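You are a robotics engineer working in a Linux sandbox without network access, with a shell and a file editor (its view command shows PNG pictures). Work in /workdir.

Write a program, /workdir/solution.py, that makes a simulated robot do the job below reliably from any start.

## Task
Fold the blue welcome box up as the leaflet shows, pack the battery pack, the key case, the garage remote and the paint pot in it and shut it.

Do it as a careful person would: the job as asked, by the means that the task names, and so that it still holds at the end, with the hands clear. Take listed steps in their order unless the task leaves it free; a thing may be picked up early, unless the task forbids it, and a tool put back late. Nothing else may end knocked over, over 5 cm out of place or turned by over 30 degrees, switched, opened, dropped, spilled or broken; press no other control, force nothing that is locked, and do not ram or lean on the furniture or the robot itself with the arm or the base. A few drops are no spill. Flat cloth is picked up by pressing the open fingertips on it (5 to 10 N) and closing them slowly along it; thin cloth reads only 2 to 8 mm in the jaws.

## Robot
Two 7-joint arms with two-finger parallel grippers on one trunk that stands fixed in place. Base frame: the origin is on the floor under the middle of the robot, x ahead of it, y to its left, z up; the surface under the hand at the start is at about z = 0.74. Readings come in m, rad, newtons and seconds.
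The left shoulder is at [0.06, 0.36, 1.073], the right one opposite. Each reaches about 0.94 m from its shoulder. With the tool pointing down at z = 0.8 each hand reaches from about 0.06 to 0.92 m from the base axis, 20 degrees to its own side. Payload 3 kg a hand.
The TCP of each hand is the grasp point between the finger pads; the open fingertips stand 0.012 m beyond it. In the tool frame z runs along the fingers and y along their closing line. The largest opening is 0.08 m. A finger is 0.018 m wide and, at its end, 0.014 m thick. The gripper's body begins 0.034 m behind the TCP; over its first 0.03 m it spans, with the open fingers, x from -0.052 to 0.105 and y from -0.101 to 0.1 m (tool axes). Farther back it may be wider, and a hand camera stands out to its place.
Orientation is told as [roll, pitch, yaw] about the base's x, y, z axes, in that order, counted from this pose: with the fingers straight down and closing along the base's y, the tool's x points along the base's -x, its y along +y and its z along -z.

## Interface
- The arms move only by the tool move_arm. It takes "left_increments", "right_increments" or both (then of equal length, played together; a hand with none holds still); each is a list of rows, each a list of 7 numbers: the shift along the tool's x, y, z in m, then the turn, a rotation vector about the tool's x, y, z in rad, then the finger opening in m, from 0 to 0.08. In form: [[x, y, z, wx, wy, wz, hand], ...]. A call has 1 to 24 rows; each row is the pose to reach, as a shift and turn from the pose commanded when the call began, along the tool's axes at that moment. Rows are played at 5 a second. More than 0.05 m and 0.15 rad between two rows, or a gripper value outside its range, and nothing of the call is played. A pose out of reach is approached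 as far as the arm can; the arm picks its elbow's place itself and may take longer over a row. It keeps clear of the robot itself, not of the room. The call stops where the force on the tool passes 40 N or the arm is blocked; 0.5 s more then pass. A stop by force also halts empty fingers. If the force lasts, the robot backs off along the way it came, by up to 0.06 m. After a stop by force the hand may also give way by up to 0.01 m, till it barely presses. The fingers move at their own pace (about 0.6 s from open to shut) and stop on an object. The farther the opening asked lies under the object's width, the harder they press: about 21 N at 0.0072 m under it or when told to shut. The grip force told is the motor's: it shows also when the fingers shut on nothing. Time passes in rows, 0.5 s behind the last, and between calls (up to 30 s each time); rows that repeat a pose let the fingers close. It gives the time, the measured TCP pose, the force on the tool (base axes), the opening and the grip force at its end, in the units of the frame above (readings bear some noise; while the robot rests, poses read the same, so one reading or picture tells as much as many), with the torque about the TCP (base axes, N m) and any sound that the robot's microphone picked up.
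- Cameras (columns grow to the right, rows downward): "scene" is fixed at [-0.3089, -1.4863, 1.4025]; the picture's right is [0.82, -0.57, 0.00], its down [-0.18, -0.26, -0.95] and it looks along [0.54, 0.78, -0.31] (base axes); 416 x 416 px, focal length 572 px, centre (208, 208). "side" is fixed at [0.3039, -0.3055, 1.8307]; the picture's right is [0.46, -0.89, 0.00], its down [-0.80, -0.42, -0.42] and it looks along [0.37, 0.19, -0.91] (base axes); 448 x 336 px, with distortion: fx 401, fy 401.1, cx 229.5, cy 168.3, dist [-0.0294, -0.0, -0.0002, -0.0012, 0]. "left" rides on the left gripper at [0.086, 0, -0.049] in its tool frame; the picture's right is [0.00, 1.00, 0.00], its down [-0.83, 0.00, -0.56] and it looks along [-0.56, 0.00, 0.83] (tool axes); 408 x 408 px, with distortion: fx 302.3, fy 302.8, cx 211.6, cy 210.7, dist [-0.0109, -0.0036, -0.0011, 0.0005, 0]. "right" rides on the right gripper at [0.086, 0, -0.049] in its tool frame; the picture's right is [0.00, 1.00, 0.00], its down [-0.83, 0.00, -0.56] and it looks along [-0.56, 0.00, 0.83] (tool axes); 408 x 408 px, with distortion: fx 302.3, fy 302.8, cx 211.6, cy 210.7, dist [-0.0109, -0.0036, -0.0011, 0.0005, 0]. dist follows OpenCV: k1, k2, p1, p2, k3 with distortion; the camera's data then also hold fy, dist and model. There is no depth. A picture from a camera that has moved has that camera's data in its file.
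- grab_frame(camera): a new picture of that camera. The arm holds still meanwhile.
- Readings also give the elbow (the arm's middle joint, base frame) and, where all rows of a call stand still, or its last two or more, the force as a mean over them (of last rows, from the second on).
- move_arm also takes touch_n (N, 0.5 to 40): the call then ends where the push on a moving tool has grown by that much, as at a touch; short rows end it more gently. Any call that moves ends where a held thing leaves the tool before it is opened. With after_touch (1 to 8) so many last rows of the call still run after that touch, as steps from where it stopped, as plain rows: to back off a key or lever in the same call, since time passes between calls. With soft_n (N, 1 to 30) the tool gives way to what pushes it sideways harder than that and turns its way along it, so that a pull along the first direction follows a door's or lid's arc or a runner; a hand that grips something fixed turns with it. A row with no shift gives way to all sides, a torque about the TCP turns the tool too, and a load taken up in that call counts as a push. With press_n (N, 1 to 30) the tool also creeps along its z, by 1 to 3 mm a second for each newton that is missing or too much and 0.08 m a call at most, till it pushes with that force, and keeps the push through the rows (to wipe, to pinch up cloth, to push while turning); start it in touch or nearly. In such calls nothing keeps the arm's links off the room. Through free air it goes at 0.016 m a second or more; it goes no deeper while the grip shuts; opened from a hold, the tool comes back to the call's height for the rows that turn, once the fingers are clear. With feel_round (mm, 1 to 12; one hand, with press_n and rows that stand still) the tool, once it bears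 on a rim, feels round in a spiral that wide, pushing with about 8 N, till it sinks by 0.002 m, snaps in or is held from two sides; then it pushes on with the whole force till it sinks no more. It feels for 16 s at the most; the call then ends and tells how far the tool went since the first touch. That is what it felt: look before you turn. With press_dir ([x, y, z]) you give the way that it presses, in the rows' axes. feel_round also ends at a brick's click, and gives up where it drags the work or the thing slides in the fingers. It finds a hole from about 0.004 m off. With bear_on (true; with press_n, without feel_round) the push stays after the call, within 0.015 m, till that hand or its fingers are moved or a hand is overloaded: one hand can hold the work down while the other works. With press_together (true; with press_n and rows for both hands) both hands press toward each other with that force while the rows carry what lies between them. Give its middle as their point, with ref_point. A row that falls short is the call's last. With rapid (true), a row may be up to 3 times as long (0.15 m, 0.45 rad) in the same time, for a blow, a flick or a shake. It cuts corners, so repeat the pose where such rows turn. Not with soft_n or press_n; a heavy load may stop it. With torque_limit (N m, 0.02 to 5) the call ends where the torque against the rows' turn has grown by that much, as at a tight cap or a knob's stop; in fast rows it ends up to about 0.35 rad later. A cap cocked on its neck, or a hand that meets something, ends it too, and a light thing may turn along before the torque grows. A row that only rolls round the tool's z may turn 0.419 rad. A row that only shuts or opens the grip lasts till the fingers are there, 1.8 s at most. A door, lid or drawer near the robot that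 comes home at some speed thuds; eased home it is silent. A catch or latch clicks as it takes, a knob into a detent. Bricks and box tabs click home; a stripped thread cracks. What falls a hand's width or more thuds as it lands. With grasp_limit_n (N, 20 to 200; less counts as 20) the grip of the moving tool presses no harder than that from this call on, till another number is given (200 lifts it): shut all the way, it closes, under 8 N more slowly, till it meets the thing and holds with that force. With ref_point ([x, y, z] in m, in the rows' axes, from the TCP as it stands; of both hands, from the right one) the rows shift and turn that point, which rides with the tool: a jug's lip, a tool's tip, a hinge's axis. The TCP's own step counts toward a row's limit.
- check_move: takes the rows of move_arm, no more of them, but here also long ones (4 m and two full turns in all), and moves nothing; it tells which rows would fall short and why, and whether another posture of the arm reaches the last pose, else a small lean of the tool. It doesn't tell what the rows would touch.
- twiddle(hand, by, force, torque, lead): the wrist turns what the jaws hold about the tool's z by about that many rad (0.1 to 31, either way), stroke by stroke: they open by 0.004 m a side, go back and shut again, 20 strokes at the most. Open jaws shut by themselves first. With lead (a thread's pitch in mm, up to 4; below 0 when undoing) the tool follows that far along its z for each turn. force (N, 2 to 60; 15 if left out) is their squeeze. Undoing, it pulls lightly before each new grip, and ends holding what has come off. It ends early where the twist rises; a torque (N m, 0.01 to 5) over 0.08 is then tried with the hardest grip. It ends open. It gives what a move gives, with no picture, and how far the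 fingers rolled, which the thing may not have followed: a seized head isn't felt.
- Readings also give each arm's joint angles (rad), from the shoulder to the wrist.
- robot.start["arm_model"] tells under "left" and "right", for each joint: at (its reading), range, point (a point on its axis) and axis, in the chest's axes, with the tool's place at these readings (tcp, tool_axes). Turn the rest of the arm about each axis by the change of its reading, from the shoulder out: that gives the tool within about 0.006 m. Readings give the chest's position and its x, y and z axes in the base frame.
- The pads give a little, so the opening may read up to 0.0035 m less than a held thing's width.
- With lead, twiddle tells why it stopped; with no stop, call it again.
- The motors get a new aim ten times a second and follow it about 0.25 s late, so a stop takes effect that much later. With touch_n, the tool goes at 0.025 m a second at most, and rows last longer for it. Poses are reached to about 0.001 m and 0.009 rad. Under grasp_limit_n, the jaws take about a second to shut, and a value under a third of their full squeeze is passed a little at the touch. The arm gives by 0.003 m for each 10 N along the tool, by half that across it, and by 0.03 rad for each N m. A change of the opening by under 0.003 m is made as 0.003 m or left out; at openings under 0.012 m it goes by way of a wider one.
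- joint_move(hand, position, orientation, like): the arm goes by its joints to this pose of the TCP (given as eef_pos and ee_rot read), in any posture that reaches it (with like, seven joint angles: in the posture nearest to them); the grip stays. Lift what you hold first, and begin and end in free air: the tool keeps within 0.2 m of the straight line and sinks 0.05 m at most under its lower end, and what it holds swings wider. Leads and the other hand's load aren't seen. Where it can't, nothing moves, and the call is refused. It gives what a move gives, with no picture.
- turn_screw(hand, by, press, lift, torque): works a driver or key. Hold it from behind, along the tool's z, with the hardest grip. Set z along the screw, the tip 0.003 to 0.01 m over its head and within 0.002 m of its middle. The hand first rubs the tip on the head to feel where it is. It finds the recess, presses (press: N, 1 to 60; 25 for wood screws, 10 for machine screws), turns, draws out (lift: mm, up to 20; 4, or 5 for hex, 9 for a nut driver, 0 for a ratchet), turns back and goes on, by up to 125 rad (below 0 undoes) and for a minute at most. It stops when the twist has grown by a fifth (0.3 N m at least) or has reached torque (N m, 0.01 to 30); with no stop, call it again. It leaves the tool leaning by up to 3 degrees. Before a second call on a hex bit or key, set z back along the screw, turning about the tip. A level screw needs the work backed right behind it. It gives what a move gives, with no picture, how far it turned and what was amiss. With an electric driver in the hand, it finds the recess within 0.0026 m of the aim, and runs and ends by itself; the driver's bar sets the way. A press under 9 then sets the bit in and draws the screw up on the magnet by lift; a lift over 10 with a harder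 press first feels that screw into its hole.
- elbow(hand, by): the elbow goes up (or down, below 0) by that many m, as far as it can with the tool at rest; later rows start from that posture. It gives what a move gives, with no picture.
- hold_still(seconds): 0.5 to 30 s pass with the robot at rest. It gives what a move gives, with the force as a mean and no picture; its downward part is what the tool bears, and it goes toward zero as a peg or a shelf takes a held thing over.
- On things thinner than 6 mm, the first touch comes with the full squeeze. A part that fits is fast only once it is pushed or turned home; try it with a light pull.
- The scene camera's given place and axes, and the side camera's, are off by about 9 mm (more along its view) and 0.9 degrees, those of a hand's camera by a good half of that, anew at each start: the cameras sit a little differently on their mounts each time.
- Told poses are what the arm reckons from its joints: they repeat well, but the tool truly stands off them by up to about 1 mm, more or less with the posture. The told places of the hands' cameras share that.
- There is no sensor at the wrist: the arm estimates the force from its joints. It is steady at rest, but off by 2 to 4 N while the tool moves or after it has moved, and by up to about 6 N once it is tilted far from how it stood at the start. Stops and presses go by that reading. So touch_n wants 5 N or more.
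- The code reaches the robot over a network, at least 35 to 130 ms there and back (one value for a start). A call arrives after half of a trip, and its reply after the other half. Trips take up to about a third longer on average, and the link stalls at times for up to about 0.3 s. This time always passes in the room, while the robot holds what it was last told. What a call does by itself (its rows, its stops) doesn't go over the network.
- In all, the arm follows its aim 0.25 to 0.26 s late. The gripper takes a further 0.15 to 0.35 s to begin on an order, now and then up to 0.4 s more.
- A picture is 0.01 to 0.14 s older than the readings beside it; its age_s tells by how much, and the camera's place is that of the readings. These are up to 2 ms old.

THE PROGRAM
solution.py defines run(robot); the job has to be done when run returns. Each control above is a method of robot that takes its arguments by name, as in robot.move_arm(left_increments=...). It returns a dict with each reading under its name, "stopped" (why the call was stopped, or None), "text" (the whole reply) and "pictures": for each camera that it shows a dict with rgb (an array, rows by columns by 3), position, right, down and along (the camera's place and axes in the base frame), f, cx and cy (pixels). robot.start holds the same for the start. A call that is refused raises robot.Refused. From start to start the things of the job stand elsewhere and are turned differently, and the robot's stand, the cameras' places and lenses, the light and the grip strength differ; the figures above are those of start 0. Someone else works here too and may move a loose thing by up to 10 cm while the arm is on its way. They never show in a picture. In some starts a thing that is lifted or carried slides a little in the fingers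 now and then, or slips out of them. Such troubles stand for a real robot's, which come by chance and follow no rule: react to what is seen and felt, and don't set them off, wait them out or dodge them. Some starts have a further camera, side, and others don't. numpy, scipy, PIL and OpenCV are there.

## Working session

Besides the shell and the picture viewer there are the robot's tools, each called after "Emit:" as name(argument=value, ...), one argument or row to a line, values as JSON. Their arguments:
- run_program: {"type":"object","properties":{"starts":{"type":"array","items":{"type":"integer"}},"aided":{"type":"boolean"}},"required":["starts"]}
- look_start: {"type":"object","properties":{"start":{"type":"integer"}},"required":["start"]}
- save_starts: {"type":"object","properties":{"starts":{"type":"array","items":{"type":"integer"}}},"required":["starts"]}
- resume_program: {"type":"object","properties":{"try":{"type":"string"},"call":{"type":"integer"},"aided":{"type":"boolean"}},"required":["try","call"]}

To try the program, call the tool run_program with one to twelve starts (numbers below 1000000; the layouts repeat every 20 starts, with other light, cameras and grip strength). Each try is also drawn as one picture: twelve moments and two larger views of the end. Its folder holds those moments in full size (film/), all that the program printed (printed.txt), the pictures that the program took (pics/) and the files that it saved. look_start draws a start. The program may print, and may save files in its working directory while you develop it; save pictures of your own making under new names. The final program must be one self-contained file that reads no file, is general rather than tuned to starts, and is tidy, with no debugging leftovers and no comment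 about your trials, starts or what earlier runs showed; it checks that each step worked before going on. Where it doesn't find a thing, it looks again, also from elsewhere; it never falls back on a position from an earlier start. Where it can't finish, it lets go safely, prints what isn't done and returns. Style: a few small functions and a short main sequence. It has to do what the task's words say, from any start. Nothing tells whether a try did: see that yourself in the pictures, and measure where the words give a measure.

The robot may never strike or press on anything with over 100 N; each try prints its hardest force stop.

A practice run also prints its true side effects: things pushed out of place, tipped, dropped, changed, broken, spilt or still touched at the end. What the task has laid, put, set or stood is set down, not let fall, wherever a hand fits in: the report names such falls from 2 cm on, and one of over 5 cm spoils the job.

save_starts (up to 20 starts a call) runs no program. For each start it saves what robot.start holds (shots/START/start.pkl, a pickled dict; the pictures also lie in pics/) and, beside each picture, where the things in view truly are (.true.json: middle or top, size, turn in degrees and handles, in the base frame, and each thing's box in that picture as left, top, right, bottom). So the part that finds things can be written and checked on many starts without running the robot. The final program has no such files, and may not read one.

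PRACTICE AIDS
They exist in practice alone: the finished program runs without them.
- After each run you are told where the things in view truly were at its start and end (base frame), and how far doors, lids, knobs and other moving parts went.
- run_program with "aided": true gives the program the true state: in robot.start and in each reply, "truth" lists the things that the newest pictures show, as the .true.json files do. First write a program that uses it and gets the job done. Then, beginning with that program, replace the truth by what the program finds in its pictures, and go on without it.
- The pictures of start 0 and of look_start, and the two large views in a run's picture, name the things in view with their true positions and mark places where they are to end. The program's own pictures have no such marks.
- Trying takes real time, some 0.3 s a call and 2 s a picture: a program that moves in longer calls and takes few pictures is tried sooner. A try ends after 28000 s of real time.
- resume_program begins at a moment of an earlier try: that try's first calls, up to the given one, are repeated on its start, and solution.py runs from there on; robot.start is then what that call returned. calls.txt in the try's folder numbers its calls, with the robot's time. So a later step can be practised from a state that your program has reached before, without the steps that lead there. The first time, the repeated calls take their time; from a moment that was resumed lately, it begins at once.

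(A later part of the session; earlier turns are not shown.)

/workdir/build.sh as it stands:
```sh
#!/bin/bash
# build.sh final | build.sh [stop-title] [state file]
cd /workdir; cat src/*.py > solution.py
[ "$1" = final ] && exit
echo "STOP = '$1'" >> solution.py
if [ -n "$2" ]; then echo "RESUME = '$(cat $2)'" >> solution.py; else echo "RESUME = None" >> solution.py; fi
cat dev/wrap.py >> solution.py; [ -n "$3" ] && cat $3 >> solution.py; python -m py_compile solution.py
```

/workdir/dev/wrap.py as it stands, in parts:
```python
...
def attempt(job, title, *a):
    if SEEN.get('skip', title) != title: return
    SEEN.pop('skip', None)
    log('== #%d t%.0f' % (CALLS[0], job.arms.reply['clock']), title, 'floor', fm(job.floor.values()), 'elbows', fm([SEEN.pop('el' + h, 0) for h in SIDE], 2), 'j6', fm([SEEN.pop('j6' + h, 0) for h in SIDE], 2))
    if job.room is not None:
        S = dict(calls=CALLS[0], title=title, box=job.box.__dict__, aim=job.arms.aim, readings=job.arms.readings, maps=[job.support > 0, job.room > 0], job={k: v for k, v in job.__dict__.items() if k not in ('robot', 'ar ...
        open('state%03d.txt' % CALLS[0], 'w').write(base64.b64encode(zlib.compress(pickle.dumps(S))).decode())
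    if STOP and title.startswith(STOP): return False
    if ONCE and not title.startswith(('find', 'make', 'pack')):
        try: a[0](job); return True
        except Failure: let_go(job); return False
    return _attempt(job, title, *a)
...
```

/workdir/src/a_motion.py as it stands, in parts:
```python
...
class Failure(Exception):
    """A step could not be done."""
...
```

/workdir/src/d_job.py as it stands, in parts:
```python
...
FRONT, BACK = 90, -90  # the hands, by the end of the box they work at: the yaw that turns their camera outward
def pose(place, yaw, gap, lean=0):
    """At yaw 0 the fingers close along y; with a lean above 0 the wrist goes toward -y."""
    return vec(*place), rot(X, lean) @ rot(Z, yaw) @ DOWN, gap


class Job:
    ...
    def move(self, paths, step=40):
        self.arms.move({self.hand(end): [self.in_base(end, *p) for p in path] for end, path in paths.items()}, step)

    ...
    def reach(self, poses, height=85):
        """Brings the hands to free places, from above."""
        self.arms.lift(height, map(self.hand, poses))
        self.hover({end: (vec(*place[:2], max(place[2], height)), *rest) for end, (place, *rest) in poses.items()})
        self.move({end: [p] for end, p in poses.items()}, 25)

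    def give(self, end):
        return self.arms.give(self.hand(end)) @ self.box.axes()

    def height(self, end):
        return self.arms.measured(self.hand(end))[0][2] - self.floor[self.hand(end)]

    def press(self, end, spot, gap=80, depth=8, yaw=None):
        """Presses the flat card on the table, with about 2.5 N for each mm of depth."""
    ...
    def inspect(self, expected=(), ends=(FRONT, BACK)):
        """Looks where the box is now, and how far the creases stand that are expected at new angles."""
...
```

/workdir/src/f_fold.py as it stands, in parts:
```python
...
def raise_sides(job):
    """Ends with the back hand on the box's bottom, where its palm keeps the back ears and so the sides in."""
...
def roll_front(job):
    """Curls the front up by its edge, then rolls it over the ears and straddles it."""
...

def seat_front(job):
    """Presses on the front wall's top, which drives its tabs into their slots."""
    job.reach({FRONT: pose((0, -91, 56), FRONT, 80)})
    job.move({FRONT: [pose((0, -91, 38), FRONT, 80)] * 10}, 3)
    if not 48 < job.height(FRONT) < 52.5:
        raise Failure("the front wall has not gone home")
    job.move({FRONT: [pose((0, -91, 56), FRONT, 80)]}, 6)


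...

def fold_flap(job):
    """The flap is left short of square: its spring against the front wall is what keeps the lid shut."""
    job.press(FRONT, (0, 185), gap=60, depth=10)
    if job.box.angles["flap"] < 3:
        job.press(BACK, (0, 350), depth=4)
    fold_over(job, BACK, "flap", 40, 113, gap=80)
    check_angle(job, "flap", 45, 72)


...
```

```bash
cd /workdir && cat src/e_place.py
```

```text
# ---------------------------------------------------------------- carrying things

GRIP_HEIGHT, CARRY_HEIGHT = 6, 75
SPOTS = vec((-40, 43, 0), (40, -36, 0), (40, 43, 0), (-40, -36, 0))


def look_around(job, wanted=THINGS):
    """Finds the wanted things, from further stands if need be."""
    job.things = {}
    for x in (430, 560, 340):
        seen = find_things(job.overview(x))
        job.things = {**{name: seen[name] for name in seen if on_map(job.room, seen[name][0][None]) > -20}, **job.things}
        if all(name in job.things for name in wanted):
            return
    raise Failure("not found: " + ", ".join(name for name in wanted if name not in job.things))


def footprint(job, name):
    (middle, turn), (length, width, _) = job.things[name], THINGS[name]
    return rim(symmetric((length / 2, -width / 2), (length / 2, width / 2)), 5) @ rot(Z, turn).T + vec(*middle, 0)


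def choose_grip(job, name):
    """(hand, yaw, width, opening) of a grip that keeps off the leaflet, the box and the other things."""
    (middle, turn), (length, width, _) = job.things[name], THINGS[name]
    hand = "left" if middle[1] > 0 else "right"
    card = np.vstack(job.box.folded(EDGES))
    obstacles = np.vstack([card[card[:, 2] > 8], Z, *[footprint(job, other) for other in job.things if other != name]])
    body = rim([(40, 101), (52, 0), (40, -101), (-40, -101), (-105, -30), (-105, 30), (-40, 101)], 30)
    grips = []
    for offset in range(0, 360, 90 if length > width else 15):
        twist = (turn + offset + 90 * SIDE[hand] + 180) % 360 - 180
        axes, span = rot(Z, twist - 90 * SIDE[hand]), length if offset % 180 else width
        fingers = (np.abs((obstacles - vec(*middle, 0)) @ axes)[:, :2] - (HALF_WIDTH, span / 2 + THICKNESS)).max(axis=1)
        room = on_map(job.room, body @ axes.T + vec(*middle, 0)).min() + 12
        merit = min(fingers.min(), 14) + min(room, 0) - (span - width) / 8 - ramp(abs(twist), (0, 0), (135, 0.8), (180, 6))
        grips.append((merit, hand, twist - 90 * SIDE[hand], span, np.clip(span + 2 * fingers.min() - 6, span + 6, 80)))
    return max(grips)[1:]


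def pick_up(job, name):
    """Returns the hand that holds the thing and the width that it holds."""
    arms = job.arms
    arms.lift()
    for _ in range(4):
        expected, (hand, yaw, _, _) = job.things[name][0], choose_grip(job, name)
        arms.hover({idle: pose((430, 300 * side, 200), -90 * side, 80) for idle, side in SIDE.items() if idle != hand})
        arms.hover({hand: pose((*expected, 170), yaw, 80)})
        seen = find_things([job.look(hand)])
        if name not in seen:
            raise Failure(f"the {name} is no longer where it was")
        job.things.update(seen)
        if np.linalg.norm(seen[name][0] - expected) < 20:
            break
    middle, (hand, yaw, width, gap) = job.things[name][0], choose_grip(job, name)
    height = GRIP_HEIGHT + job.floor[hand] + CARD * on_map(drawn(job.box.folded()), middle[None])[0]
    arms.hover({hand: pose((*middle, CARRY_HEIGHT), yaw, gap)})
    lower(arms, hand, pose((*middle, height), yaw, gap), 22)
    arms.move({hand: [pose((*middle, height), yaw, 0)]})
    if abs(arms.gap(hand) - width) > 6:
        raise Failure(f"the fingers missed the {name}")
    arms.move({hand: [pose((*middle, CARRY_HEIGHT), yaw, 0)]}, 25)
    return hand, width


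def lower(arms, hand, goal, slow):
    """Goes straight down, the last mm with care."""
    arms.move({hand: [(goal[0] + slow * Z, *goal[1:])]}, 25)
    arms.move({hand: [goal]}, 5, touch_n=12)


def set_down(job, hand, width, place, yaw):
    arms, place = job.arms, place + (GRIP_HEIGHT + job.floor[hand]) * Z
    arms.hover({hand: pose((*place[:2], CARRY_HEIGHT), yaw, 0)})
    arms.move({hand: [pose(place + 12 * Z, yaw, 0)]}, 20)
    arms.move({hand: [pose(place, yaw, 0)]}, 4)
    if abs(arms.gap(hand) - width) > 6:
        raise Failure("the thing has slipped out of the fingers")
    arms.move({hand: [pose(place, yaw, min(width + 8, 80))]})
    arms.lift(85, [hand])


def park(job, name, zone):
    """Sets a thing down on the nearest free place outside the zone."""
    hand, width = pick_up(job, name)
    others = drawn([footprint(job, other) for other in job.things if other != name])
    margins = [job.support - 60, job.room - 100, CELL * distance_to(zone) - 60, CELL * distance_to(others) - 75,
               MAP[..., 0] - 330, 780 - np.linalg.norm(MAP, axis=-1), MAP[..., 1] * SIDE[hand]]
    cost = np.linalg.norm(MAP - job.things[name][0], axis=-1) + (np.minimum(margins, 0) ** 2).sum(axis=0)
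    spot = MAP.reshape(-1, 2)[cost.argmin()]
    set_down(job, hand, width, vec(*spot, 0), -90 * SIDE[hand])
    job.things[name] = spot, 90 * (width == THINGS[name][1])


def is_inside(job, name):
    return name in job.things and np.abs(job.box.from_base(vec(*job.things[name][0], 0))).max() < 75


def pack(job, name):
    if name not in job.things:
        look_around(job, [name])
    if choose_grip(job, name)[2] > THINGS[name][1]:
        park(job, name, drawn([job.box.to_base(WORK_AREA)]))
    hand, width = pick_up(job, name)
    others = np.array([middle for other, (middle, _) in job.things.items() if other != name] + [(0, 0)])
    spot = max(job.box.to_base(SPOTS), key=lambda p: min(np.linalg.norm(others - p[:2], axis=1).min(), 70))
    set_down(job, hand, width, spot + CARD * Z, job.box.place[2] - 90 * SIDE[hand])
    job.arms.lift(230, [hand])
    del job.things[name]
    job.things.update(find_things([job.look(hand)]))
    if not is_inside(job, name):
        raise Failure(f"the {name} is not to be seen in the box")


# ---------------------------------------------------------------- getting ready

WORK_AREA = at_height(symmetric((45, -275), (165, -180), (165, 330), (75, 400)), 0)


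def survey(job):
    """Finds the blank, the table and the things; the blank's outline also tells how the cameras sit."""
    views, mounts = job.overview(), list(job.mounts.values())
    search_box(job.box, views)
    if np.concatenate(fit_box(job.box, views, mounts=mounts)).sum() < 300:
        raise Failure("the blank is not to be seen")
    close = job.close_view(yaw=0) + job.close_view()
    if any(hits.sum() < 0.6 * len(hits) for hits in fit_box(job.box, views + close, mounts=mounts)):
        raise Failure("the pictures of the blank do not agree")
    job.support, job.room = map_table(job.box, views)
    job.things = find_things(views)


def choose_workplace(job):
    """A place for the blank in easy reach, with room for the hands at the leaflet and for the elbows."""
    bounds, things = ConvexHull(WORK_AREA[:, :2]).equations.T, [footprint(job, name) for name in job.things]

    def cost(place):
        box = job.box.moved(place)
        hands = on_map(job.room, box.to_base(at_height([(240, y) for y in range(-200, 341, 60)], 0)))
        elbows = on_map(job.room, box.to_base(vec((0, 590, 0), (0, -420, 0))))
        edges = on_map(job.support, box.to_base(vec((-140, -160, 0), (-140, 320, 0))))
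        lack = np.minimum(np.r_[hands.min(), elbows / 3, edges / 4], 0)
        in_the_way = sum((np.c_[box.from_base(points)[:, :2], np.ones(len(points))] @ bounds).max(axis=1).min() < 10 for points in things)
        return lack @ lack + 20 * in_the_way + np.abs(place - (540, -50 * box.lid_side, 0)) @ (1, 0.5, 3)

    return min((vec(*place) for place in product(range(390, 600, 10), range(-140, 141, 20), range(-12, 13, 3))), key=cost)


def make_room(job):
    """Chooses where to fold, and moves the things that lie there or on the way."""
    if len(job.things) < len(THINGS):
        look_around(job)
    box, job.workplace = job.box, choose_workplace(job)
    swept = [panel for place in np.linspace(box.place, job.workplace, 12) for panel in box.moved(place).folded()]
    finger = vec(-124, 165 * PANELS[handle(job)][2][1], 0) + rim(symmetric((30, -20), (30, 20)), np.inf)
    zone = drawn([*swept, box.to_base(finger), box.moved(job.workplace).to_base(WORK_AREA)])
    for name in THINGS:
        if CELL * on_map(distance_to(zone), footprint(job, name)).min() < 8:
            park(job, name, zone)
    job.inspect()


def handle(job):
    """The ear by which the blank is slid: away from the leaflet and well on the table."""
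    return "near front ear" if job.box.place[2] * job.box.lid_side > -4 else "near back ear"


def slide_blank(job, name):
    """Pinches a raised ear and slides the blank to the workplace by it."""
    box, end = job.box, FRONT if "front" in name else BACK
    grip = (-116, PANELS[name][1][1], 25)
    job.reach({-end: pose((0, 300 * np.sign(end), 200), -end, 80), end: pose(grip, 0, 50)})
    job.move({end: [pose(grip, 0, 0)]})
    path = []
    for box.place in np.linspace(box.place, job.workplace, 12):
        path.append(job.in_base(end, *pose(grip, 0, 0)))
    job.arms.move({job.hand(end): path}, 12)
    job.move({end: [pose(grip, 0, 40)]})
    job.inspect()
    if (np.abs(box.place - job.workplace) > (8, 12, 2.5)).any():
        raise Failure("the blank did not follow the hand")
```

```bash
cd /workdir && ls runs/ | tail -20; grep -n "fold the walls" -A60 runs/037_start8/log.txt | cut -c1-220; ls runs/037_start8/ runs/037_start8/film
```

```text
029_start8
030_start8
031_start8
032_start8
033_start20
033_start22
033_start23
033_start24
033_start26
033_start27
033_start29
033_start30
033_start32
033_start33
033_start35
033_start37
034_start8
035_start8
036_start8
037_start8
55:== #123 t175 fold the walls floor 0.4,-1.0 elbows 0.33,0.36 j6 0.60,0.40
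56-  #126 press L[22,25,-8 d0.9,-0.1,11.0 F-5,8,22 g80]
57-  #127 hover R[-105,-93,84 d-0.5,0.3,-0.2 F-1,-0,1 g80] @543.4,-80.5,3.3
58-  #129 raise_side R[-23,-93,47 d2.2,0.6,5.8 F1,-2,13 g79] lfe=89 ls=80 @544.9,-81.5,3.9
59-  #130 raise_side R[-23,-93,44 d3.7,1.0,7.5 F4,-2,16 g79] ls=82
60-  #131 raise_sides R[-70,-93,52 d-0.3,-0.2,0.4 F-1,-0,1 g80] ls=41
61-  #132 lift R[-70,-93,85 d-0.3,0.4,-0.5 F-2,-1,0 g80] L[22,25,85 d-0.0,0.4,-0.1 F-0,1,-0 g80] @544.0,-80.9,3.8
62- FIT #136 True 542.8,-79.2,3.5 err -1.5,1.6,-0.2 253/263 230/238 ls=42 lfe=86(89) lbe=88 rfe=86(90) rbe=89
63-  #139 press L[-22,25,-8 d0.9,-0.5,10.8 F-6,6,24 g80]
64-  #141 reach R[106,-93,36 d-0.5,0.2,0.3 F-1,-1,0 g80] @544.9,-81.7,3.7
65-  #142 raise_side R[23,-93,47 d0.7,1.1,5.5 F-5,1,13 g79] rs=80
66-  #143 raise_side R[23,-93,44 d0.6,1.9,7.4 F-8,0,17 g79] rfe=92 rs=81
67-  #144 lift L[-22,25,85 d-0.4,0.8,0.2 F0,0,1 g80] rs=82
68-  #145 hover L[0,300,170 d0.2,-0.3,-0.2 F1,-2,0 g80] rs=83
69- FIT #147 True 545.0,-80.6,3.7 err -0.5,1.4,-0.0 215/219 ls=43(41) lfe=86(89) lbe=88 rs=87(83) rfe=86(92) rbe=89(89)
70-  #148 hover L[-41,93,85 d-0.9,0.2,-0.5 F0,2,0 g80] rs=84
71-  #150 raise_sides L[0,93,38 d1.2,-1.4,8.6 F-4,3,17 g78] lbe=92 ls=86 rbe=92
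72-  #151 lift R[20,-92,70 d-0.3,-0.3,-0.3 F-1,-1,-1 g80] rfe=90
73-  #154 raise_sides R[-0,-93,41 d1.0,0.4,7.4 F-6,-0,19 g79] ls=87
74-  #155 lift L[0,93,85 d0.2,0.3,-0.4 F2,0,1 g80] lbe=89 ls=88 rbe=89 @546.0,-81.9,3.7
75-  #158 press L[0,86,-7 d0.9,-1.2,10.9 F-7,4,25 g14] rbe=91
76-  #160 hover R[-0,-170,169 d-0.9,0.6,-0.2 F0,1,0 g80] ls=87
77-  #161 reach R[-0,-170,169 d-0.2,-0.0,0.2 F0,1,0 g80] rs=85 @546.9,-82.1,3.9
78- FIT #162 True 545.5,-80.4,3.7 err -1.5,1.9,-0.2 170/175 ls=90(87) lfe=86(88) lbe=88(89) rs=88(85) rfe=86(89) rbe=89(92)
79-  #163 hover R[0,-215,84 d-0.3,-0.0,0.3 F-2,-0,1 g0] rbe=92
80-  #164 reach R[0,-215,8 d0.8,-0.7,-0.0 F-2,1,1 g0] @547.7,-82.5,3.9
81-  #165 feel_edge R[0,-215,-0 d0.1,0.1,-0.3 F-1,-1,1 g0]
82-  #166 feel_edge R[-0,-213,-0 d-0.5,0.2,0.1 F-1,-1,1 g0]
83-  #167 feel_edge R[0,-206,-0 d0.2,-4.8,-0.1 F-0,-11,1 g0]
84-  #168 roll_front R[-0,-152,82 d0.1,-2.0,1.5 F-4,-6,4 g0] fw=42 iw=14 wt=29 @548.5,-81.5,4.0
85-  #169 roll_front R[0,-236,13 d-0.3,-0.2,0.3 F-0,-0,1 g32] fw=16 iw=1 wt=10
86-  #170 roll_front R[0,-87,55 d0.2,-1.6,1.5 F-0,-4,5 g31] fw=91 iw=14 lfe=96 rfe=96 rs=86 wt=68
87-  #171 roll_front R[-0,-93,23 d0.3,2.6,2.3 F-0,4,7 g32] fw=88 iw=79 lfe=89 rbe=89 rfe=89 rs=87
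88-  #172 fold_walls R[-0,-93,2 d0.5,0.7,4.7 F-2,1,12 g22] fw=89 iw=105 wt=63
89-  #173 fold_walls R[-0,-93,11 d-0.1,0.8,-0.6 F-0,1,-1 g26] iw=103
90-  #174 lift R[-0,-93,85 d0.0,-0.6,-0.3 F-0,-1,1 g25] fw=51 iw=61 wt=38
91-  #175 hover R[0,-91,84 d-0.0,0.7,0.4 F-1,0,1 g80] @549.4,-82.1,3.9
92-  #176 reach R[0,-91,55 d0.3,-0.1,0.7 F1,1,5 g80] fw=44 iw=76 wt=45
93-!! #177 stopped in row 8 (right hand): the force on the tool passed its limit at 40 N (the readings are from after the stop); the commanded pose is now the measured one
94-  #177 seat_front R[1,-87,53 d0.0,0.0,0.0 F-2,2,8 g80] fw=48 iw=81 lfe=95 ls=88 rfe=96 wt=42 stopped in row 8 (right hand): the force on the tool passed its limit at 40 N (the readings are from after the stop); the co
95-  #178 lift L[-1,86,130 d3.6,-1.7,9.7 F0,-0,-0 g14] rs=88
96-  #179 lift R[1,-87,130 d-0.0,-0.7,-3.2 F-1,-1,1 g80] iw=60 lfe=92 ls=51 rfe=92 rs=51 wt=37
97-== END #179 t272 elbows 0.33,0.38
runs/037_start8/:
calls.txt
film
film.png
fit031.jpg
fit051.jpg
fit061.jpg
fit081.jpg
fit102.jpg
fit123.jpg
fit136.jpg
fit147.jpg
fit162.jpg
log.txt
pics
printed.txt
solution.py
state014.txt
state031.txt
state051.txt
state061.txt
state081.txt
state102.txt
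state123.txt

runs/037_start8/film:
00_0s.png
01_21s.png
02_37s.png
03_58s.png
04_77s.png
05_93s.png
06_112s.png
07_135s.png
08_159s.png
09_199s.png
10_234s.png
11_272s.png
```

```bash
cd /workdir && cat runs/015_start*/printed.txt | cut -c1-260 | head -80; ls dev
```

```text
e1.py
e10.py
e11.py
e12.py
e13.py
e14.py
e15.py
e16.py
e17.py
e18.py
e19.py
e2.py
e20.py
e21.py
e3.py
e4.py
e5.py
e6.py
e7.py
e8.py
e9.py
geom.py
layouts.py
lib0.py
lib1.py
lib2.py
lib3.py
lib4.py
lib5.py
lib6.py
lib7.py
lib8.py
off.py
outline.py
sheet.py
summ.py
true_poses.npy
vis0.py
wrap.py
```

```bash
cd /workdir && ls runs/01[0-5]*; for r in 010 011 012 013 014 015; do echo "== $r"; cat runs/${r}_start*/log.txt 2>/dev/null| tail -24 | cut -c1-250; done
```

```text
runs/010_start8:
calls.txt
film
film.png
log.txt
pics
printed.txt
solution.py

runs/011_start8:
calls.txt
film
film.png
log.txt
pics
printed.txt
solution.py

runs/012_start8:
calls.txt
film
film.png
log.txt
printed.txt
solution.py

runs/013_start8:
calls.txt
film
film.png
log.txt
printed.txt
solution.py

runs/014_start8:
calls.txt
film
film.png
log.txt
printed.txt
solution.py

runs/015_start8:
calls.txt
film
film.png
log.txt
pics
printed.txt
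solution.py
== 010
b t126 0,86,-7 d -0.4,-0.4,10.3 F -6,5,23 g13.9 rbe=89.8
f off t128 0,86,-7 d 0.0,-0.7,10.3 F -6,5,24 g13.9 ls=87.4 rfe=93.6
pose 0.5167 -0.0579 5.71
edge t134 -0,-207,1 d 0.6,-2.8,0.6 F -0,-8,2 g0.0 | box [0.517, -0.058, 0.741] 6 0
curl 6 t136 0,-205,18 d 0.8,-2.4,0.7 F -1,-7,1 g0.0 fw=5.9 iw=4.5 wt=5.1
curl 15 t137 -0,-196,43 d 1.1,-1.9,0.7 F -0,-6,0 g0.0 fw=14.4 iw=11.1 wt=12.3
curl 27 t138 0,-174,70 d 1.0,-2.0,1.7 F -1,-9,2 g0.0 fw=31.1 iw=14.1 wt=17.5
curl 36 t140 -0,-152,83 d 0.7,-1.1,1.8 F -1,-6,3 g0.0 fw=40.4 wt=28.9
back t141 -0,-210,35 d 0.7,0.9,-0.2 F -1,-2,0 g0.0 fw=14.3 iw=0.2 wt=9.6
behind t144 -0,-236,14 d 0.6,0.8,0.1 F -1,-1,1 g31.9 
raise 27 t146 0,-196,56 d 0.6,-0.1,1.2 F 0,-3,0 g31.7 fw=32.6 iw=6.1 wt=19.2
raise 48 t147 0,-152,76 d 0.7,-0.6,2.5 F -1,-5,5 g31.4 fw=56.4 iw=10.8 wt=27 | box [0.518, -0.058, 0.741] 6 0
raise 69 t149 0,-115,74 d 0.8,0.6,2.2 F -1,-3,2 g31.7 fw=90.1 iw=6.5 wt=20.9
raise 90 t151 -0,-87,56 d 0.6,-0.1,1.5 F -1,-6,4 g31.2 fw=90.8 iw=9.9 lfe=96.6 rfe=97 wt=71.6
down t152 -0,-88,45 d 0.8,1.5,5.5 F -5,-3,13 g31.7 iw=18.5 wt=75.5
down t153 -0,-90,35 d 1.7,2.3,6.0 F -2,-0,11 g32.2 iw=49.6 lfe=94 rfe=94 rs=87.4 wt=73.5
down t154 -0,-93,24 d 1.3,2.9,3.1 F -1,3,6 g32.6 fw=87.8 iw=72.3 lfe=89.4 rfe=89.4 wt=75.6
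pinch t156 -0,-93,24 d 1.0,3.8,2.7 F -0,3,5 g22.3 iw=80.1
pinch t158 -0,-93,24 d 1.2,1.7,1.8 F -0,2,4 g15.6 fw=88.7 iw=91.1
pinch t160 -0,-93,24 d 0.7,0.9,2.1 F 1,1,3 g13.2 iw=96.6 wt=74
pinch t162 -0,-93,24 d 0.7,-0.3,2.5 F -2,-3,7 g9.1 fw=90.1 iw=111.1 ls=88.2 rs=88.2 wt=68.7
open t165 -0,-93,24 d 0.5,0.6,3.4 F -2,2,2 g25.7 fw=88.4 iw=95.4 ls=87.2 rs=87.2 wt=62.3
off t166 -0,-93,80 d 0.3,0.2,0.1 F -0,1,0 g25.2 fw=51.3 iw=61.5 lfe=88.7 rfe=88.7 rs=86.5 wt=42.7
off t167 -2,87,80 d -0.5,0.5,0.1 F 1,1,-0 g13.9 fw=48.2 iw=56.7 lbe=89.2 lfe=89.7 ls=52.2 rbe=87.4 rfe=89.4 rs=52.6 wt=39.3 | box [0.517, -0.058, 0.741] 6 0
== 011
at t157 0,-93,24 d 1.0,-0.4,0.6 F 0,4,5 g22.3 fw=88.5 iw=88.5 lbe=90.9 lfe=89.4 ls=88 rbe=89.3 rfe=89.4 rs=88 wt=76.1 | box [0.518, -0.058, 0.741] 6 0
down t158 0,-92,16 d 0.0,-1.2,-0.4 F -2,2,4 g22.1 iw=94 wt=75
down t160 0,-92,10 d -0.3,-1.3,-0.6 F -2,2,4 g22.1 iw=96.6 wt=74.2
down t160 0,-92,7 d -0.1,-1.2,0.1 F -2,3,4 g22.3 
down t161 0,-92,5 d -0.0,-0.9,1.2 F -3,2,7 g22.1 
down t162 0,-92,2 d 0.1,-0.9,4.1 F -5,1,14 g22.1 
down t163 0,-92,-1 d 0.2,-0.8,7.1 F -8,-0,22 g22.1 
pinch t165 0,-93,-0 d 0.4,1.1,6.6 F -6,4,18 g19.0 fw=90 iw=99.1 lfe=90.8 rfe=90.8 wt=72
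pinch t166 0,-93,-0 d 0.3,1.8,6.4 F -7,6,18 g15.6 iw=101.4 wt=70.5
pinch t168 0,-93,-0 d 0.6,1.1,6.5 F -6,5,19 g13.0 iw=104.3 lfe=89.9 rfe=89.9 | box [0.518, -0.059, 0.741] 6 0
pinch t170 0,-93,-0 d 0.5,-0.1,6.5 F -7,2,22 g11.0 iw=107.4
pinch t172 0,-93,-3 d 0.7,-0.1,9.5 F -9,1,28 g10.8 
open t173 0,-93,3 d 0.7,-0.2,3.6 F -2,2,13 g24.7 
up t174 0,-93,24 d -0.2,-2.2,-2.1 F -2,1,-0 g25.4 fw=89 iw=103.1 wt=63.3
off t175 0,-93,80 d -0.1,-3.1,-2.2 F -1,-0,1 g24.7 fw=51.5 iw=63.1 lfe=88.7 ls=86.6 rfe=88.4 rs=86.5 wt=42.7
off t176 -0,85,80 d -2.1,1.5,-10.9 F -0,-1,-0 g13.9 fw=48.1 iw=57.6 lbe=87.6 lfe=89.6 ls=52.5 rbe=85.7 rfe=89.3 rs=52.8 wt=38.6
== 012
rock t170 0,-90,-0 d 1.1,-3.0,10.5 F -10,-12,26 g9.1 fw=90.4 iw=109.7 | box [0.518, -0.058, 0.741] 6 0
rock t171 0,-93,-0 d 1.1,0.0,10.5 F -10,-7,25 g9.1 
clock: 170.9
left_eef_pos: [0.5082, 0.0263, 0.7552]
left_ee_rot: [0.002, -0.005, -1.473]
left_force: [0.8, 1.0, 20.4]
left_torque: [0.08, 0.23, -0.09]
left_finger_gap: 0.0139
left_gripper_force: 0.0
left_joint angles: [0.353, 0.632, 0.251, 2.131, -0.363, 0.415, -0.583]
left_elbow: [0.289, 0.254, 1.2809]
right_eef_pos: [0.5278, -0.1507, 0.7618]
right_ee_rot: [0.002, -0.004, 0.098]
right_force: [-9.4, -7.8, 25.4]
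right_torque: [0.08, -0.32, 0.09]
right_finger_gap: 0.0091
right_gripper_force: 27.6
right_joint angles: [0.461, 0.515, -0.033, 2.313, 0.058, 0.312, 0.279]
right_elbow: [0.265, -0.2609, 1.308]
right joints allow a turn about the tool's z of: [2.269, -4.712]
chest position: [-0.0009, -0.0001, 1.0729]
chest axes: [[1.0, 0.0, 0.0009], [0.0, 1.0, 0.0], [-0.0009, 0.0, 1.0]]
open t172 0,-93,3 d 0.8,2.0,3.9 F -5,-0,10 g25.2 fw=88.8 iw=98.6 ls=87.8 rs=87.8 wt=68.1
open t174 0,-93,10 d 0.7,1.2,0.0 F -2,2,1 g50.9 fw=87.9 iw=90.9 ls=86.7 rs=86.7 wt=58
== 013
down t158 0,-93,3 d 0.7,2.6,3.5 F -4,2,7 g22.1 bw=0.3 fw=88.8 iw=94.7 lbe=90.9 ls=88.1 l=-0.4 rbe=89.3 rs=88.1 wt=73.6 | box [0.518, -0.058, 0.741] 6 0
pinch 6 t160 0,-93,3 d 0.7,2.9,3.4 F -3,3,7 g16.1 fw=89.1 iw=97.9
pinch 23 t163 0,-93,3 d 1.1,0.1,3.6 F -5,-4,7 g9.1 fw=90 iw=109.8 ls=88.3 rs=88.3 wt=70.2
down t164 0,-93,-2 d 1.1,0.1,8.5 F -11,-7,19 g9.1 
down t165 0,-93,-6 d 1.2,0.1,12.5 F -14,-8,30 g9.1 iw=109.3 wt=70.8
open t168 0,-93,-6 d 0.8,0.6,13.1 F -3,0,1 g14.4 fw=89.7 iw=107.9 wt=67.9
pinch t169 0,-93,-6 d 1.1,-0.1,12.9 F -5,-2,4 g9.1 fw=90.1 iw=111.8 wt=68.2
open t171 0,-93,-6 d 1.1,0.5,13.0 F -2,1,2 g14.4 fw=89.7 iw=108.5 wt=67.3
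open t172 0,-93,3 d 1.0,0.6,3.9 F -4,-0,8 g25.7 iw=101
open t173 0,-93,12 d 0.4,0.8,0.4 F -3,0,0 g39.8 fw=88.5 iw=96.2 ls=87.1 rs=87.1 wt=61.2
== 014
down 2 [0.41, -0.42, 0.17] t158 0,-93,3 d 0.7,2.6,3.5 F -4,2,7 g22.1 bw=0.3 fw=88.8 iw=94.7 lbe=90.9 ls=88.1 l=-0.4 rbe=89.3 rs=88.1 wt=73.6 | box [0.518, -0.058, 0.741] 6 0
pinch 28 [0.25, -0.98, 0.19] t160 0,-93,3 d 0.8,1.2,3.5 F -4,-3,5 g12.0 fw=89.6 iw=106 wt=69.9
relax 13 [0.24, -0.27, 0.19] t162 0,-93,2 d 0.9,0.1,4.5 F -6,-5,11 g9.1 fw=90 iw=109.3 ls=88.3 rs=88.3 wt=70.7
down 13 [0.27, -0.7, 0.2] t162 0,-93,-2 d 1.0,0.0,8.5 F -11,-7,19 g9.1 wt=70.9
down 13 [0.17, -0.43, 0.22] t163 0,-93,-6 d 1.1,0.0,12.1 F -14,-9,29 g9.4 fw=89.8 iw=106.5 wt=73.7
open 0 [0.32, -0.26, 0.07] t165 0,-93,12 d 0.5,0.7,1.1 F -2,-2,-0 g14.4 iw=105.7 wt=73.1
pinch 27 [0.38, -0.03, 0.19] t166 0,-93,12 d 0.4,-0.1,0.3 F -2,-5,0 g9.1 iw=107.3 wt=72.8
tilt 5 28 [0.7, 0.0, 0.03] t167 0,-93,12 d 0.6,0.3,1.2 F -1,-4,1 g9.6 bw=0.6 fw=90.5 iw=107.1 ls=88.5 l=-0.2 wt=73.1 | box [0.518, -0.058, 0.742] 6 0
tilt 10 27 [0.83, -0.19, 0.03] t168 0,-93,12 d 0.7,0.5,1.4 F -2,-4,2 g10.8 iw=106.8 rs=88.5 wt=73.4 | box [0.518, -0.058, 0.742] 6 1
tilt 15 28 [0.96, -0.32, -0.03] t169 0,-93,12 d 0.8,0.8,1.3 F -2,-5,3 g12.5 bw=0.8 iw=106.5 wt=73.8
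tilt 20 28 [2.65, 0.49, -0.02] t170 0,-93,12 d 1.7,1.2,4.5 F -6,-4,6 g13.0 bw=1.8 | box [0.519, -0.058, 0.744] 6 2
open 0 [1.82, -0.22, 0.15] t171 0,-93,12 d 2.3,-1.6,4.8 F -3,-10,8 g25.0 bw=0.3 fw=89.7 iw=106.7 ls=88.3 rs=88.2 wt=72.1 | box [0.519, -0.058, 0.741] 6 0
open 0 [0.17, -0.17, 0.0] t173 0,-93,12 d 0.5,0.8,0.4 F -1,-0,0 g40.1 
== 015
down 2 t158 0,-93,3 d 0.7,2.6,3.5 F -4,2,7 g22.1 bw=0.3 fw=88.8 iw=94.7 lbe=90.9 ls=88.1 l=-0.4 rbe=89.3 rs=88.1 wt=73.6 | box [0.518, -0.058, 0.741] 6 0
pinch 28 t160 0,-93,3 d 0.8,1.2,3.5 F -4,-3,5 g12.0 fw=89.6 iw=106 wt=69.9
relax 13 t162 0,-93,2 d 0.9,0.1,4.5 F -6,-5,11 g9.1 fw=90 iw=109.3 ls=88.3 rs=88.3 wt=70.7
down 13 t162 0,-93,-2 d 1.0,0.0,8.5 F -11,-7,19 g9.1 wt=70.9
down 13 t163 0,-93,-6 d 1.1,0.0,12.1 F -14,-9,29 g9.4 fw=89.8 iw=106.5 wt=73.7
open 0 t165 0,-93,12 d 0.5,0.7,1.1 F -2,-2,-0 g25.2 iw=105.7 wt=73.1
up 0 t166 0,-93,70 d 0.3,0.7,0.4 F -0,-1,1 g25.2 
over 0 t169 0,-90,60 d 0.5,0.2,0.8 F -1,-1,1 g79.9 
press 0 t170 0,-90,53 d 0.2,0.9,0.9 F -1,-1,1 g79.9 
press 0 t170 0,-90,50 d 0.9,0.3,2.9 F -2,-2,6 g79.9 
press 0 t171 0,-90,47 d 1.0,0.4,5.6 F -5,-2,12 g79.9 iw=104.8 wt=74
press 0 t172 0,-90,44 d 1.1,0.8,7.5 F -7,-3,18 g79.9 iw=98.9 ls=88.6 rs=88.6 wt=80.1 heard: click, click
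press 0 t172 0,-90,41 d 1.1,1.3,10.4 F -8,-2,24 g79.9 fw=90.3
press 0 t173 0,-90,38 d 1.1,1.7,13.2 F -9,-2,30 g79.9 fw=90.5 iw=94.5 ls=88.9 rs=88.9 wt=84.7
press 0 t174 0,-90,50 d 0.8,0.9,1.8 F -1,-1,4 g79.9 fw=89.4 iw=93.9 wt=85.3
press 0 t175 0,-90,60 d 0.9,0.2,0.7 F -1,-0,1 g79.9 
off 0 t176 0,-90,80 d 0.6,0.6,0.3 F -2,-1,-0 g79.9 | box [0.517, -0.058, 0.741] 6 0
```

```bash
cd /workdir && cat dev/e15.py; cat dev/e14.py | tail -30
```

```text
def run(robot):
    r = Rig(robot); b = Box(r, 0.5175, -0.058, 5.67); b.dz = {'left': 0.1, 'right': -0.7}
    b.go(left=((0, 245, 70), -90, 80), right=((0, -93, 70), 0, 40)); trim(r)
    relocate(b, robot.grab_frame(camera='right'))
    b.go(step=15, right=((0, -93, 6), 0, 40)); b.go(right=((0, -93, 6), 0, 0)); b.log('grip', 'right')
    for sg in (1, -1): roll(robot, r, b, sg)
    b.go(right=((0, -93, 6), 0, 40)); b.up(70); b.log('off', 'right')
    for sg in (-1, 1): over(robot, r, b, sg)
    robot.grab_frame(camera='scene')
def run(robot):
    r = Rig(robot); b = Box(r, 0.5175, -0.058, 5.67); b.dz = {'left': 0.1, 'right': -0.7}
    raise_lid(robot, r, b); robot.grab_frame(camera='scene')
    for sg in (1, -1):
        twist(robot, r, b, sg, 44); squeeze(robot, r, b, sg, 46)
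    robot.grab_frame(camera='scene')
```

```bash
cd /workdir && python - <<'E'
import re
p='src/f_fold.py'; s=open(p).read()
old=s[s.index('def seat_front'):s.index('def fold_flap')]
new='''def latch_front(job):
    """Pinches the inner wall upright, eases the grip so that it can slide, and pushes its tabs in with the palm."""
    job.move({FRONT: [pose((0, -93, z), 0, 22) for z in (24, 8)]}, 4)
    for gap in (7, 6, 5):
        job.move({FRONT: [pose((0, -93, 8), 0, 0)] * 5})
        y = job.give(FRONT)[1] - 93.5
        job.move({FRONT: [pose((0, y, 8), 0, gap)] * 3 + [pose((0, y, -5), 0, gap)] * 5}, 3)
        if "click" in job.arms.reply["text"] or job.height(FRONT) < 5:
            return job.move({FRONT: [pose((0, y, 8), 0, gap), pose((0, y, 8), 0, 25)]}, 5)
    raise Failure("the tabs do not click home")


def seat_front(job):
    """Presses on the front wall's top, which drives its tabs fully into their slots."""
    job.reach({FRONT: pose((0, -91, 56), FRONT, 80)})
    job.move({FRONT: [pose((0, -91, 39), FRONT, 80)] * 10}, 3)
    if not 48 < job.height(FRONT) < 52.5:
        raise Failure("the front wall has not gone home")
    job.move({FRONT: [pose((0, -91, 56), FRONT, 80)]}, 6)


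def fold_walls(job):
    raise_sides(job)
    roll_front(job)
    latch_front(job)
    seat_front(job)
    job.box.angles.update({"wall top": 86, "inner wall": 94})
    job.inspect({"front wall": 90, "near side": 88, "far side": 88})
    if min(job.box.angles[name] for name in ("front wall", "near side", "far side")) < 78:
        raise Failure("the walls do not stay up")


'''
open(p,'w').write(s.replace(old,new))
E
./build.sh '' runs/037_start8/state123.txt
```

```text
(no output)
```

Emit:
resume_program(
  try="037_start8",
  call=123,
  aided=true,
)

```text
start 8: the program ran to its end; ended at 175 s after 0 calls; force stops 0; side effects: none; picture: runs/038_start8/film.png
truly, at the start (base frame, m): blue welcome box middle [0.51, -0.053, 0.741], turned 5.0 degrees; battery pack middle [0.555, 0.378, 0.748], turned 77.0 degrees; blue welcome box inside top [0.51, -0.052, 0.743], turned 5.0 degrees; key case middle [0.606, -0.316, 0.749], turned -86.0 degrees; garage remote middle [0.548, -0.416, 0.748], turned 29.0 degrees; paint pot middle [0.714, 0.418, 0.75], turned -119.0 degrees; blue welcome box lid middle [0.489, 0.182, 0.741], turned to 0.0 degrees (shut 90.0, open 0.0); blue welcome box right lid wing middle [0.595, 0.195, 0.741], turned to 0.0 degrees (shut 90.0, open 0.0); blue welcome box lid flap middle [0.48, 0.293, 0.741], turned to 0.0 degrees (shut 90.0, open 0.0); blue welcome box left lid wing middle [0.384, 0.176, 0.741], turned to 0.0 degrees (shut 90.0, open 0.0); blue welcome box back wall middle [0.5, 0.067, 0.741], turned to -0.0 degrees (shut 90.0, open 0.0); blue welcome box inner wall middle [0.526, -0.228, 0.741], turned to 0.0 degrees (shut 90.0, open 0.0); blue welcome box right back ear middle [0.615, 0.077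, 0.741], turned to 0.0 degrees (shut 90.0, open 0.0); blue welcome box wall top middle [0.524, -0.201, 0.741], turned to -0.0 degrees (shut 90.0, open 0.0); blue welcome box front wall middle [0.521, -0.174, 0.741], turned to -0.0 degrees (shut 90.0, open 0.0); blue welcome box left front ear middle [0.406, -0.186, 0.741], turned to -0.0 degrees (shut 90.0, open 0.0)
truly, at the end (base frame, m): blue welcome box middle [0.543, -0.08, 0.742], turned 3.0 degrees; battery pack middle [0.555, 0.378, 0.748], turned 77.0 degrees; blue welcome box inside top [0.543, -0.078, 0.743], turned 3.0 degrees; key case middle [0.659, -0.383, 0.749], turned -90.0 degrees; garage remote middle [0.548, -0.416, 0.748], turned 29.0 degrees; paint pot middle [0.714, 0.418, 0.75], turned -119.0 degrees; blue welcome box inner wall middle [0.553, -0.255, 0.742], turned to 0.0 degrees (shut 90.0, open 0.0); blue welcome box wall top middle [0.551, -0.228, 0.742], turned to 0.8 degrees (shut 90.0, open 0.0); blue welcome box lid flap middle [0.523, 0.267, 0.741], turned to 0.0 degrees (shut 90.0, open 0.0); blue welcome box front wall middle [0.55, -0.2, 0.742], turned to -0.0 degrees (shut 90.0, open 0.0); blue welcome box lid middle [0.529, 0.156, 0.741], turned to 0.0 degrees (shut 90.0, open 0.0); blue welcome box left front ear middle [0.433, -0.18, 0.771], turned to 89.6 degrees (shut 90.0, open 0.0); blue welcome box right front ear middle [0.663, -0.166, 0.771], turned to 89.7 degrees (shut 90.0, open 0.0); blue welcome box left lid wing middle [0.423, 0.153, 0.742], turned to 0.0 degrees (shut 90.0, open 0.0); blue welcome box right lid wing middle [0.634, 0.165, 0.742], turned to 0.0 degrees (shut 90.0, open 0.0); blue welcome box back wall middle [0.536, 0.041, 0.742], turned to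 -0.0 degrees (shut 90.0, open 0.0)
truly, parts that move: blue welcome box lid turns from 90 (shut) to 0 (open) degrees: 0 at the start, -0.1 to 0 on the way, 0 at the end; blue welcome box right lid wing turns from 90 (shut) to 0 (open) degrees: 0 at the start, 0 to 0 on the way, 0 at the end; blue welcome box lid flap turns from 90 (shut) to 0 (open) degrees: 0 at the start, 0 to 0 on the way, 0 at the end; blue welcome box left lid wing turns from 90 (shut) to 0 (open) degrees: 0 at the start, 0 to 0 on the way, 0 at the end; blue welcome box back wall turns from 90 (shut) to 0 (open) degrees: -0 at the start, -0 to 0.1 on the way, -0 at the end; blue welcome box inner wall turns from 90 (shut) to 0 (open) degrees: 0 at the start, 0 to 0 on the way, 0 at the end; blue welcome box right back ear turns from 90 (shut) to 0 (open) degrees: 0 at the start, 0 to 168.9 on the way, 89.4 at the end; blue welcome box wall top turns from 90 (shut) to 0 (open) degrees: -0 at the start, -0 to 0.8 on the way, 0.8 at the end
Not done: find the blank, make room, fold the near front ear, slide the blank, fold the far front ear, fold the near back ear, fold the far back ear, fold the walls, fold the flap, crease the wings, fold the near wing, fold the far wing, pack the battery pack, pack the key case, pack the garage remote, pack the paint pot, crease the back wall, shut the lid
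```

```bash
cd /workdir && sed -i "s/if SEEN.get('skip', title) != title: return$/if SEEN.get('skip', title) != title: return True/" dev/wrap.py && ./build.sh '' runs/037_start8/state123.txt
```

```text
(no output)
```

Emit:
resume_program(
  try="037_start8",
  call=123,
  aided=true,
)

```text
start 8: the program ran to its end; ended at 258 s after 50 calls; force stops 1, the hardest at 42 N; side effects: none; picture: runs/039_start8/film.png
truly, at the start (base frame, m): blue welcome box middle [0.51, -0.053, 0.741], turned 5.0 degrees; battery pack middle [0.555, 0.378, 0.748], turned 77.0 degrees; blue welcome box inside top [0.51, -0.052, 0.743], turned 5.0 degrees; key case middle [0.606, -0.316, 0.749], turned -86.0 degrees; garage remote middle [0.548, -0.416, 0.748], turned 29.0 degrees; paint pot middle [0.714, 0.418, 0.75], turned -119.0 degrees; blue welcome box lid middle [0.489, 0.182, 0.741], turned to 0.0 degrees (shut 90.0, open 0.0); blue welcome box right lid wing middle [0.595, 0.195, 0.741], turned to 0.0 degrees (shut 90.0, open 0.0); blue welcome box lid flap middle [0.48, 0.293, 0.741], turned to 0.0 degrees (shut 90.0, open 0.0); blue welcome box left lid wing middle [0.384, 0.176, 0.741], turned to 0.0 degrees (shut 90.0, open 0.0); blue welcome box back wall middle [0.5, 0.067, 0.741], turned to -0.0 degrees (shut 90.0, open 0.0); blue welcome box inner wall middle [0.526, -0.228, 0.741], turned to 0.0 degrees (shut 90.0, open 0.0); blue welcome box right back ear middle [0.615, 0.077, 0.741], turned to 0.0 degrees (shut 90.0, open 0.0); blue welcome box wall top middle [0.524, -0.201, 0.741], turned to -0.0 degrees (shut 90.0, open 0.0); blue welcome box front wall middle [0.521, -0.174, 0.741], turned to -0.0 degrees (shut 90.0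, open 0.0); blue welcome box left front ear middle [0.406, -0.186, 0.741], turned to -0.0 degrees (shut 90.0, open 0.0)
truly, at the end (base frame, m): blue welcome box middle [0.547, -0.057, 0.741], turned 4.0 degrees; battery pack middle [0.555, 0.378, 0.748], turned 77.0 degrees; blue welcome box inside top [0.547, -0.055, 0.743], turned 4.0 degrees; key case middle [0.659, -0.383, 0.749], turned -90.0 degrees; garage remote middle [0.548, -0.416, 0.748], turned 29.0 degrees; paint pot middle [0.714, 0.418, 0.75], turned -119.0 degrees; blue welcome box inner wall middle [0.555, -0.181, 0.808], turned to 18.7 degrees (shut 90.0, open 0.0); blue welcome box wall top middle [0.555, -0.185, 0.782], turned to 30.4 degrees (shut 90.0, open 0.0); blue welcome box front wall middle [0.554, -0.169, 0.76], turned to 50.2 degrees (shut 90.0, open 0.0); blue welcome box left front ear middle [0.469, -0.156, 0.779], turned to 89.8 degrees (shut 90.0, open 0.0); blue welcome box right front ear middle [0.638, -0.145, 0.779], turned to 88.9 degrees (shut 90.0, open 0.0); blue welcome box left back ear middle [0.455, 0.031, 0.777], turned to 89.1 degrees (shut 90.0, open 0.0); blue welcome box right back ear middle [0.628, 0.042, 0.777], turned to 89.1 degrees (shut 90.0, open 0.0); blue welcome box back wall middle [0.54, 0.063, 0.741], turned to -0.0 degrees (shut 90.0, open 0.0); blue welcome box left side middle [0.44, -0.064, 0.76], turned to 50.0 degrees (shut 90.0, open 0.0); blue welcome box right side middle [0.654, -0.05, 0.76], turned to 48.6 degrees (shut 90.0, open 0.0)
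truly, parts that move: blue welcome box lid turns from 90 (shut) to 0 (open) degrees: 0 at the start, -0.2 to 0 on the way, -0.2 at the end; blue welcome box right lid wing turns from 90 (shut) to 0 (open) degrees: 0 at the start, 0 to 0 on the way, 0 at the end; blue welcome box lid flap turns from 90 (shut) to 0 (open) degrees: 0 at the start, 0 to 0 on the way, 0 at the end; blue welcome box left lid wing turns from 90 (shut) to 0 (open) degrees: 0 at the start, 0 to 0 on the way, 0 at the end; blue welcome box back wall turns from 90 (shut) to 0 (open) degrees: -0 at the start, -0 to 0.2 on the way, -0 at the end; blue welcome box inner wall turns from 90 (shut) to 0 (open) degrees: 0 at the start, 0 to 38.1 on the way, 18.7 at the end; blue welcome box right back ear turns from 90 (shut) to 0 (open) degrees: 0 at the start, 0 to 93.6 on the way, 89.1 at the end; blue welcome box wall top turns from 90 (shut) to 0 (open) degrees: -0 at the start, -0 to 62.5 on the way, 30.4 at the end
Not done: fold the walls, fold the flap, crease the wings, fold the near wing, fold the far wing, pack the battery pack, pack the key case, pack the garage remote, pack the paint pot, crease the back wall, shut the lid
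```

```bash
cd /workdir && d=$(ls -d runs/* | tail -1); echo $d; tail -n +24 $d/log.txt | cut -c1-200
```

```text
runs/039_start8
 FIT #162 True 545.7,-80.9,3.6 err -1.4,1.8,-0.2 170/176 ls=89(86) lfe=86(90) lbe=88(90) rs=86(84) rfe=87(90) rbe=88(93)
  #163 hover R[-0,-215,84 d-0.6,-0.3,-0.6 F-2,-0,2 g0] rbe=93
  #165 feel_edge R[-0,-215,-0 d0.5,-0.3,-0.0 F-1,-1,1 g0]
  #166 feel_edge R[-0,-213,-0 d0.2,0.2,0.5 F-2,-1,1 g0]
  #167 feel_edge R[0,-206,-0 d0.3,-5.2,0.0 F-1,-12,1 g0]
  #168 roll_front R[-0,-152,82 d0.7,-1.0,1.5 F-1,-4,2 g0] fw=42 iw=14 wt=30
  #169 roll_front R[0,-236,13 d0.2,0.5,0.5 F-2,-1,2 g32] fw=16 iw=1 wt=11 @548.2,-82.2,3.9
  #170 roll_front R[-0,-87,55 d0.7,-1.9,2.9 F0,-8,7 g31] fw=91 iw=18 lfe=108 rfe=99 rs=84 wt=62
!! #171 stopped in row 8 (right hand): the force on the tool passed its limit at 42 N (the readings are from after the stop); the commanded pose is now the measured one
  #171 roll_front R[2,-88,52 d0.0,0.0,0.0 F-2,0,9 g32] iw=38 lbe=90 lfe=99 ls=85 rbe=90 rfe=97 wt=55 @549.1,-81.9,3.9 stopped in row 8 (right hand): the force on the tool passed its limit at 42 N (the
  #172 lift L[0,86,130 d1.3,-1.9,9.1 F0,-0,0 g14] lbe=89
  #173 lift R[2,-88,130 d-0.1,-0.7,-4.1 F-1,-0,1 g32] fw=50 iw=19 lfe=90 ls=50 rbe=89 rfe=89 rs=49 wt=30 @547.3,-57.3,3.6
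== END #173 t258 elbows 0.33,0.38
```

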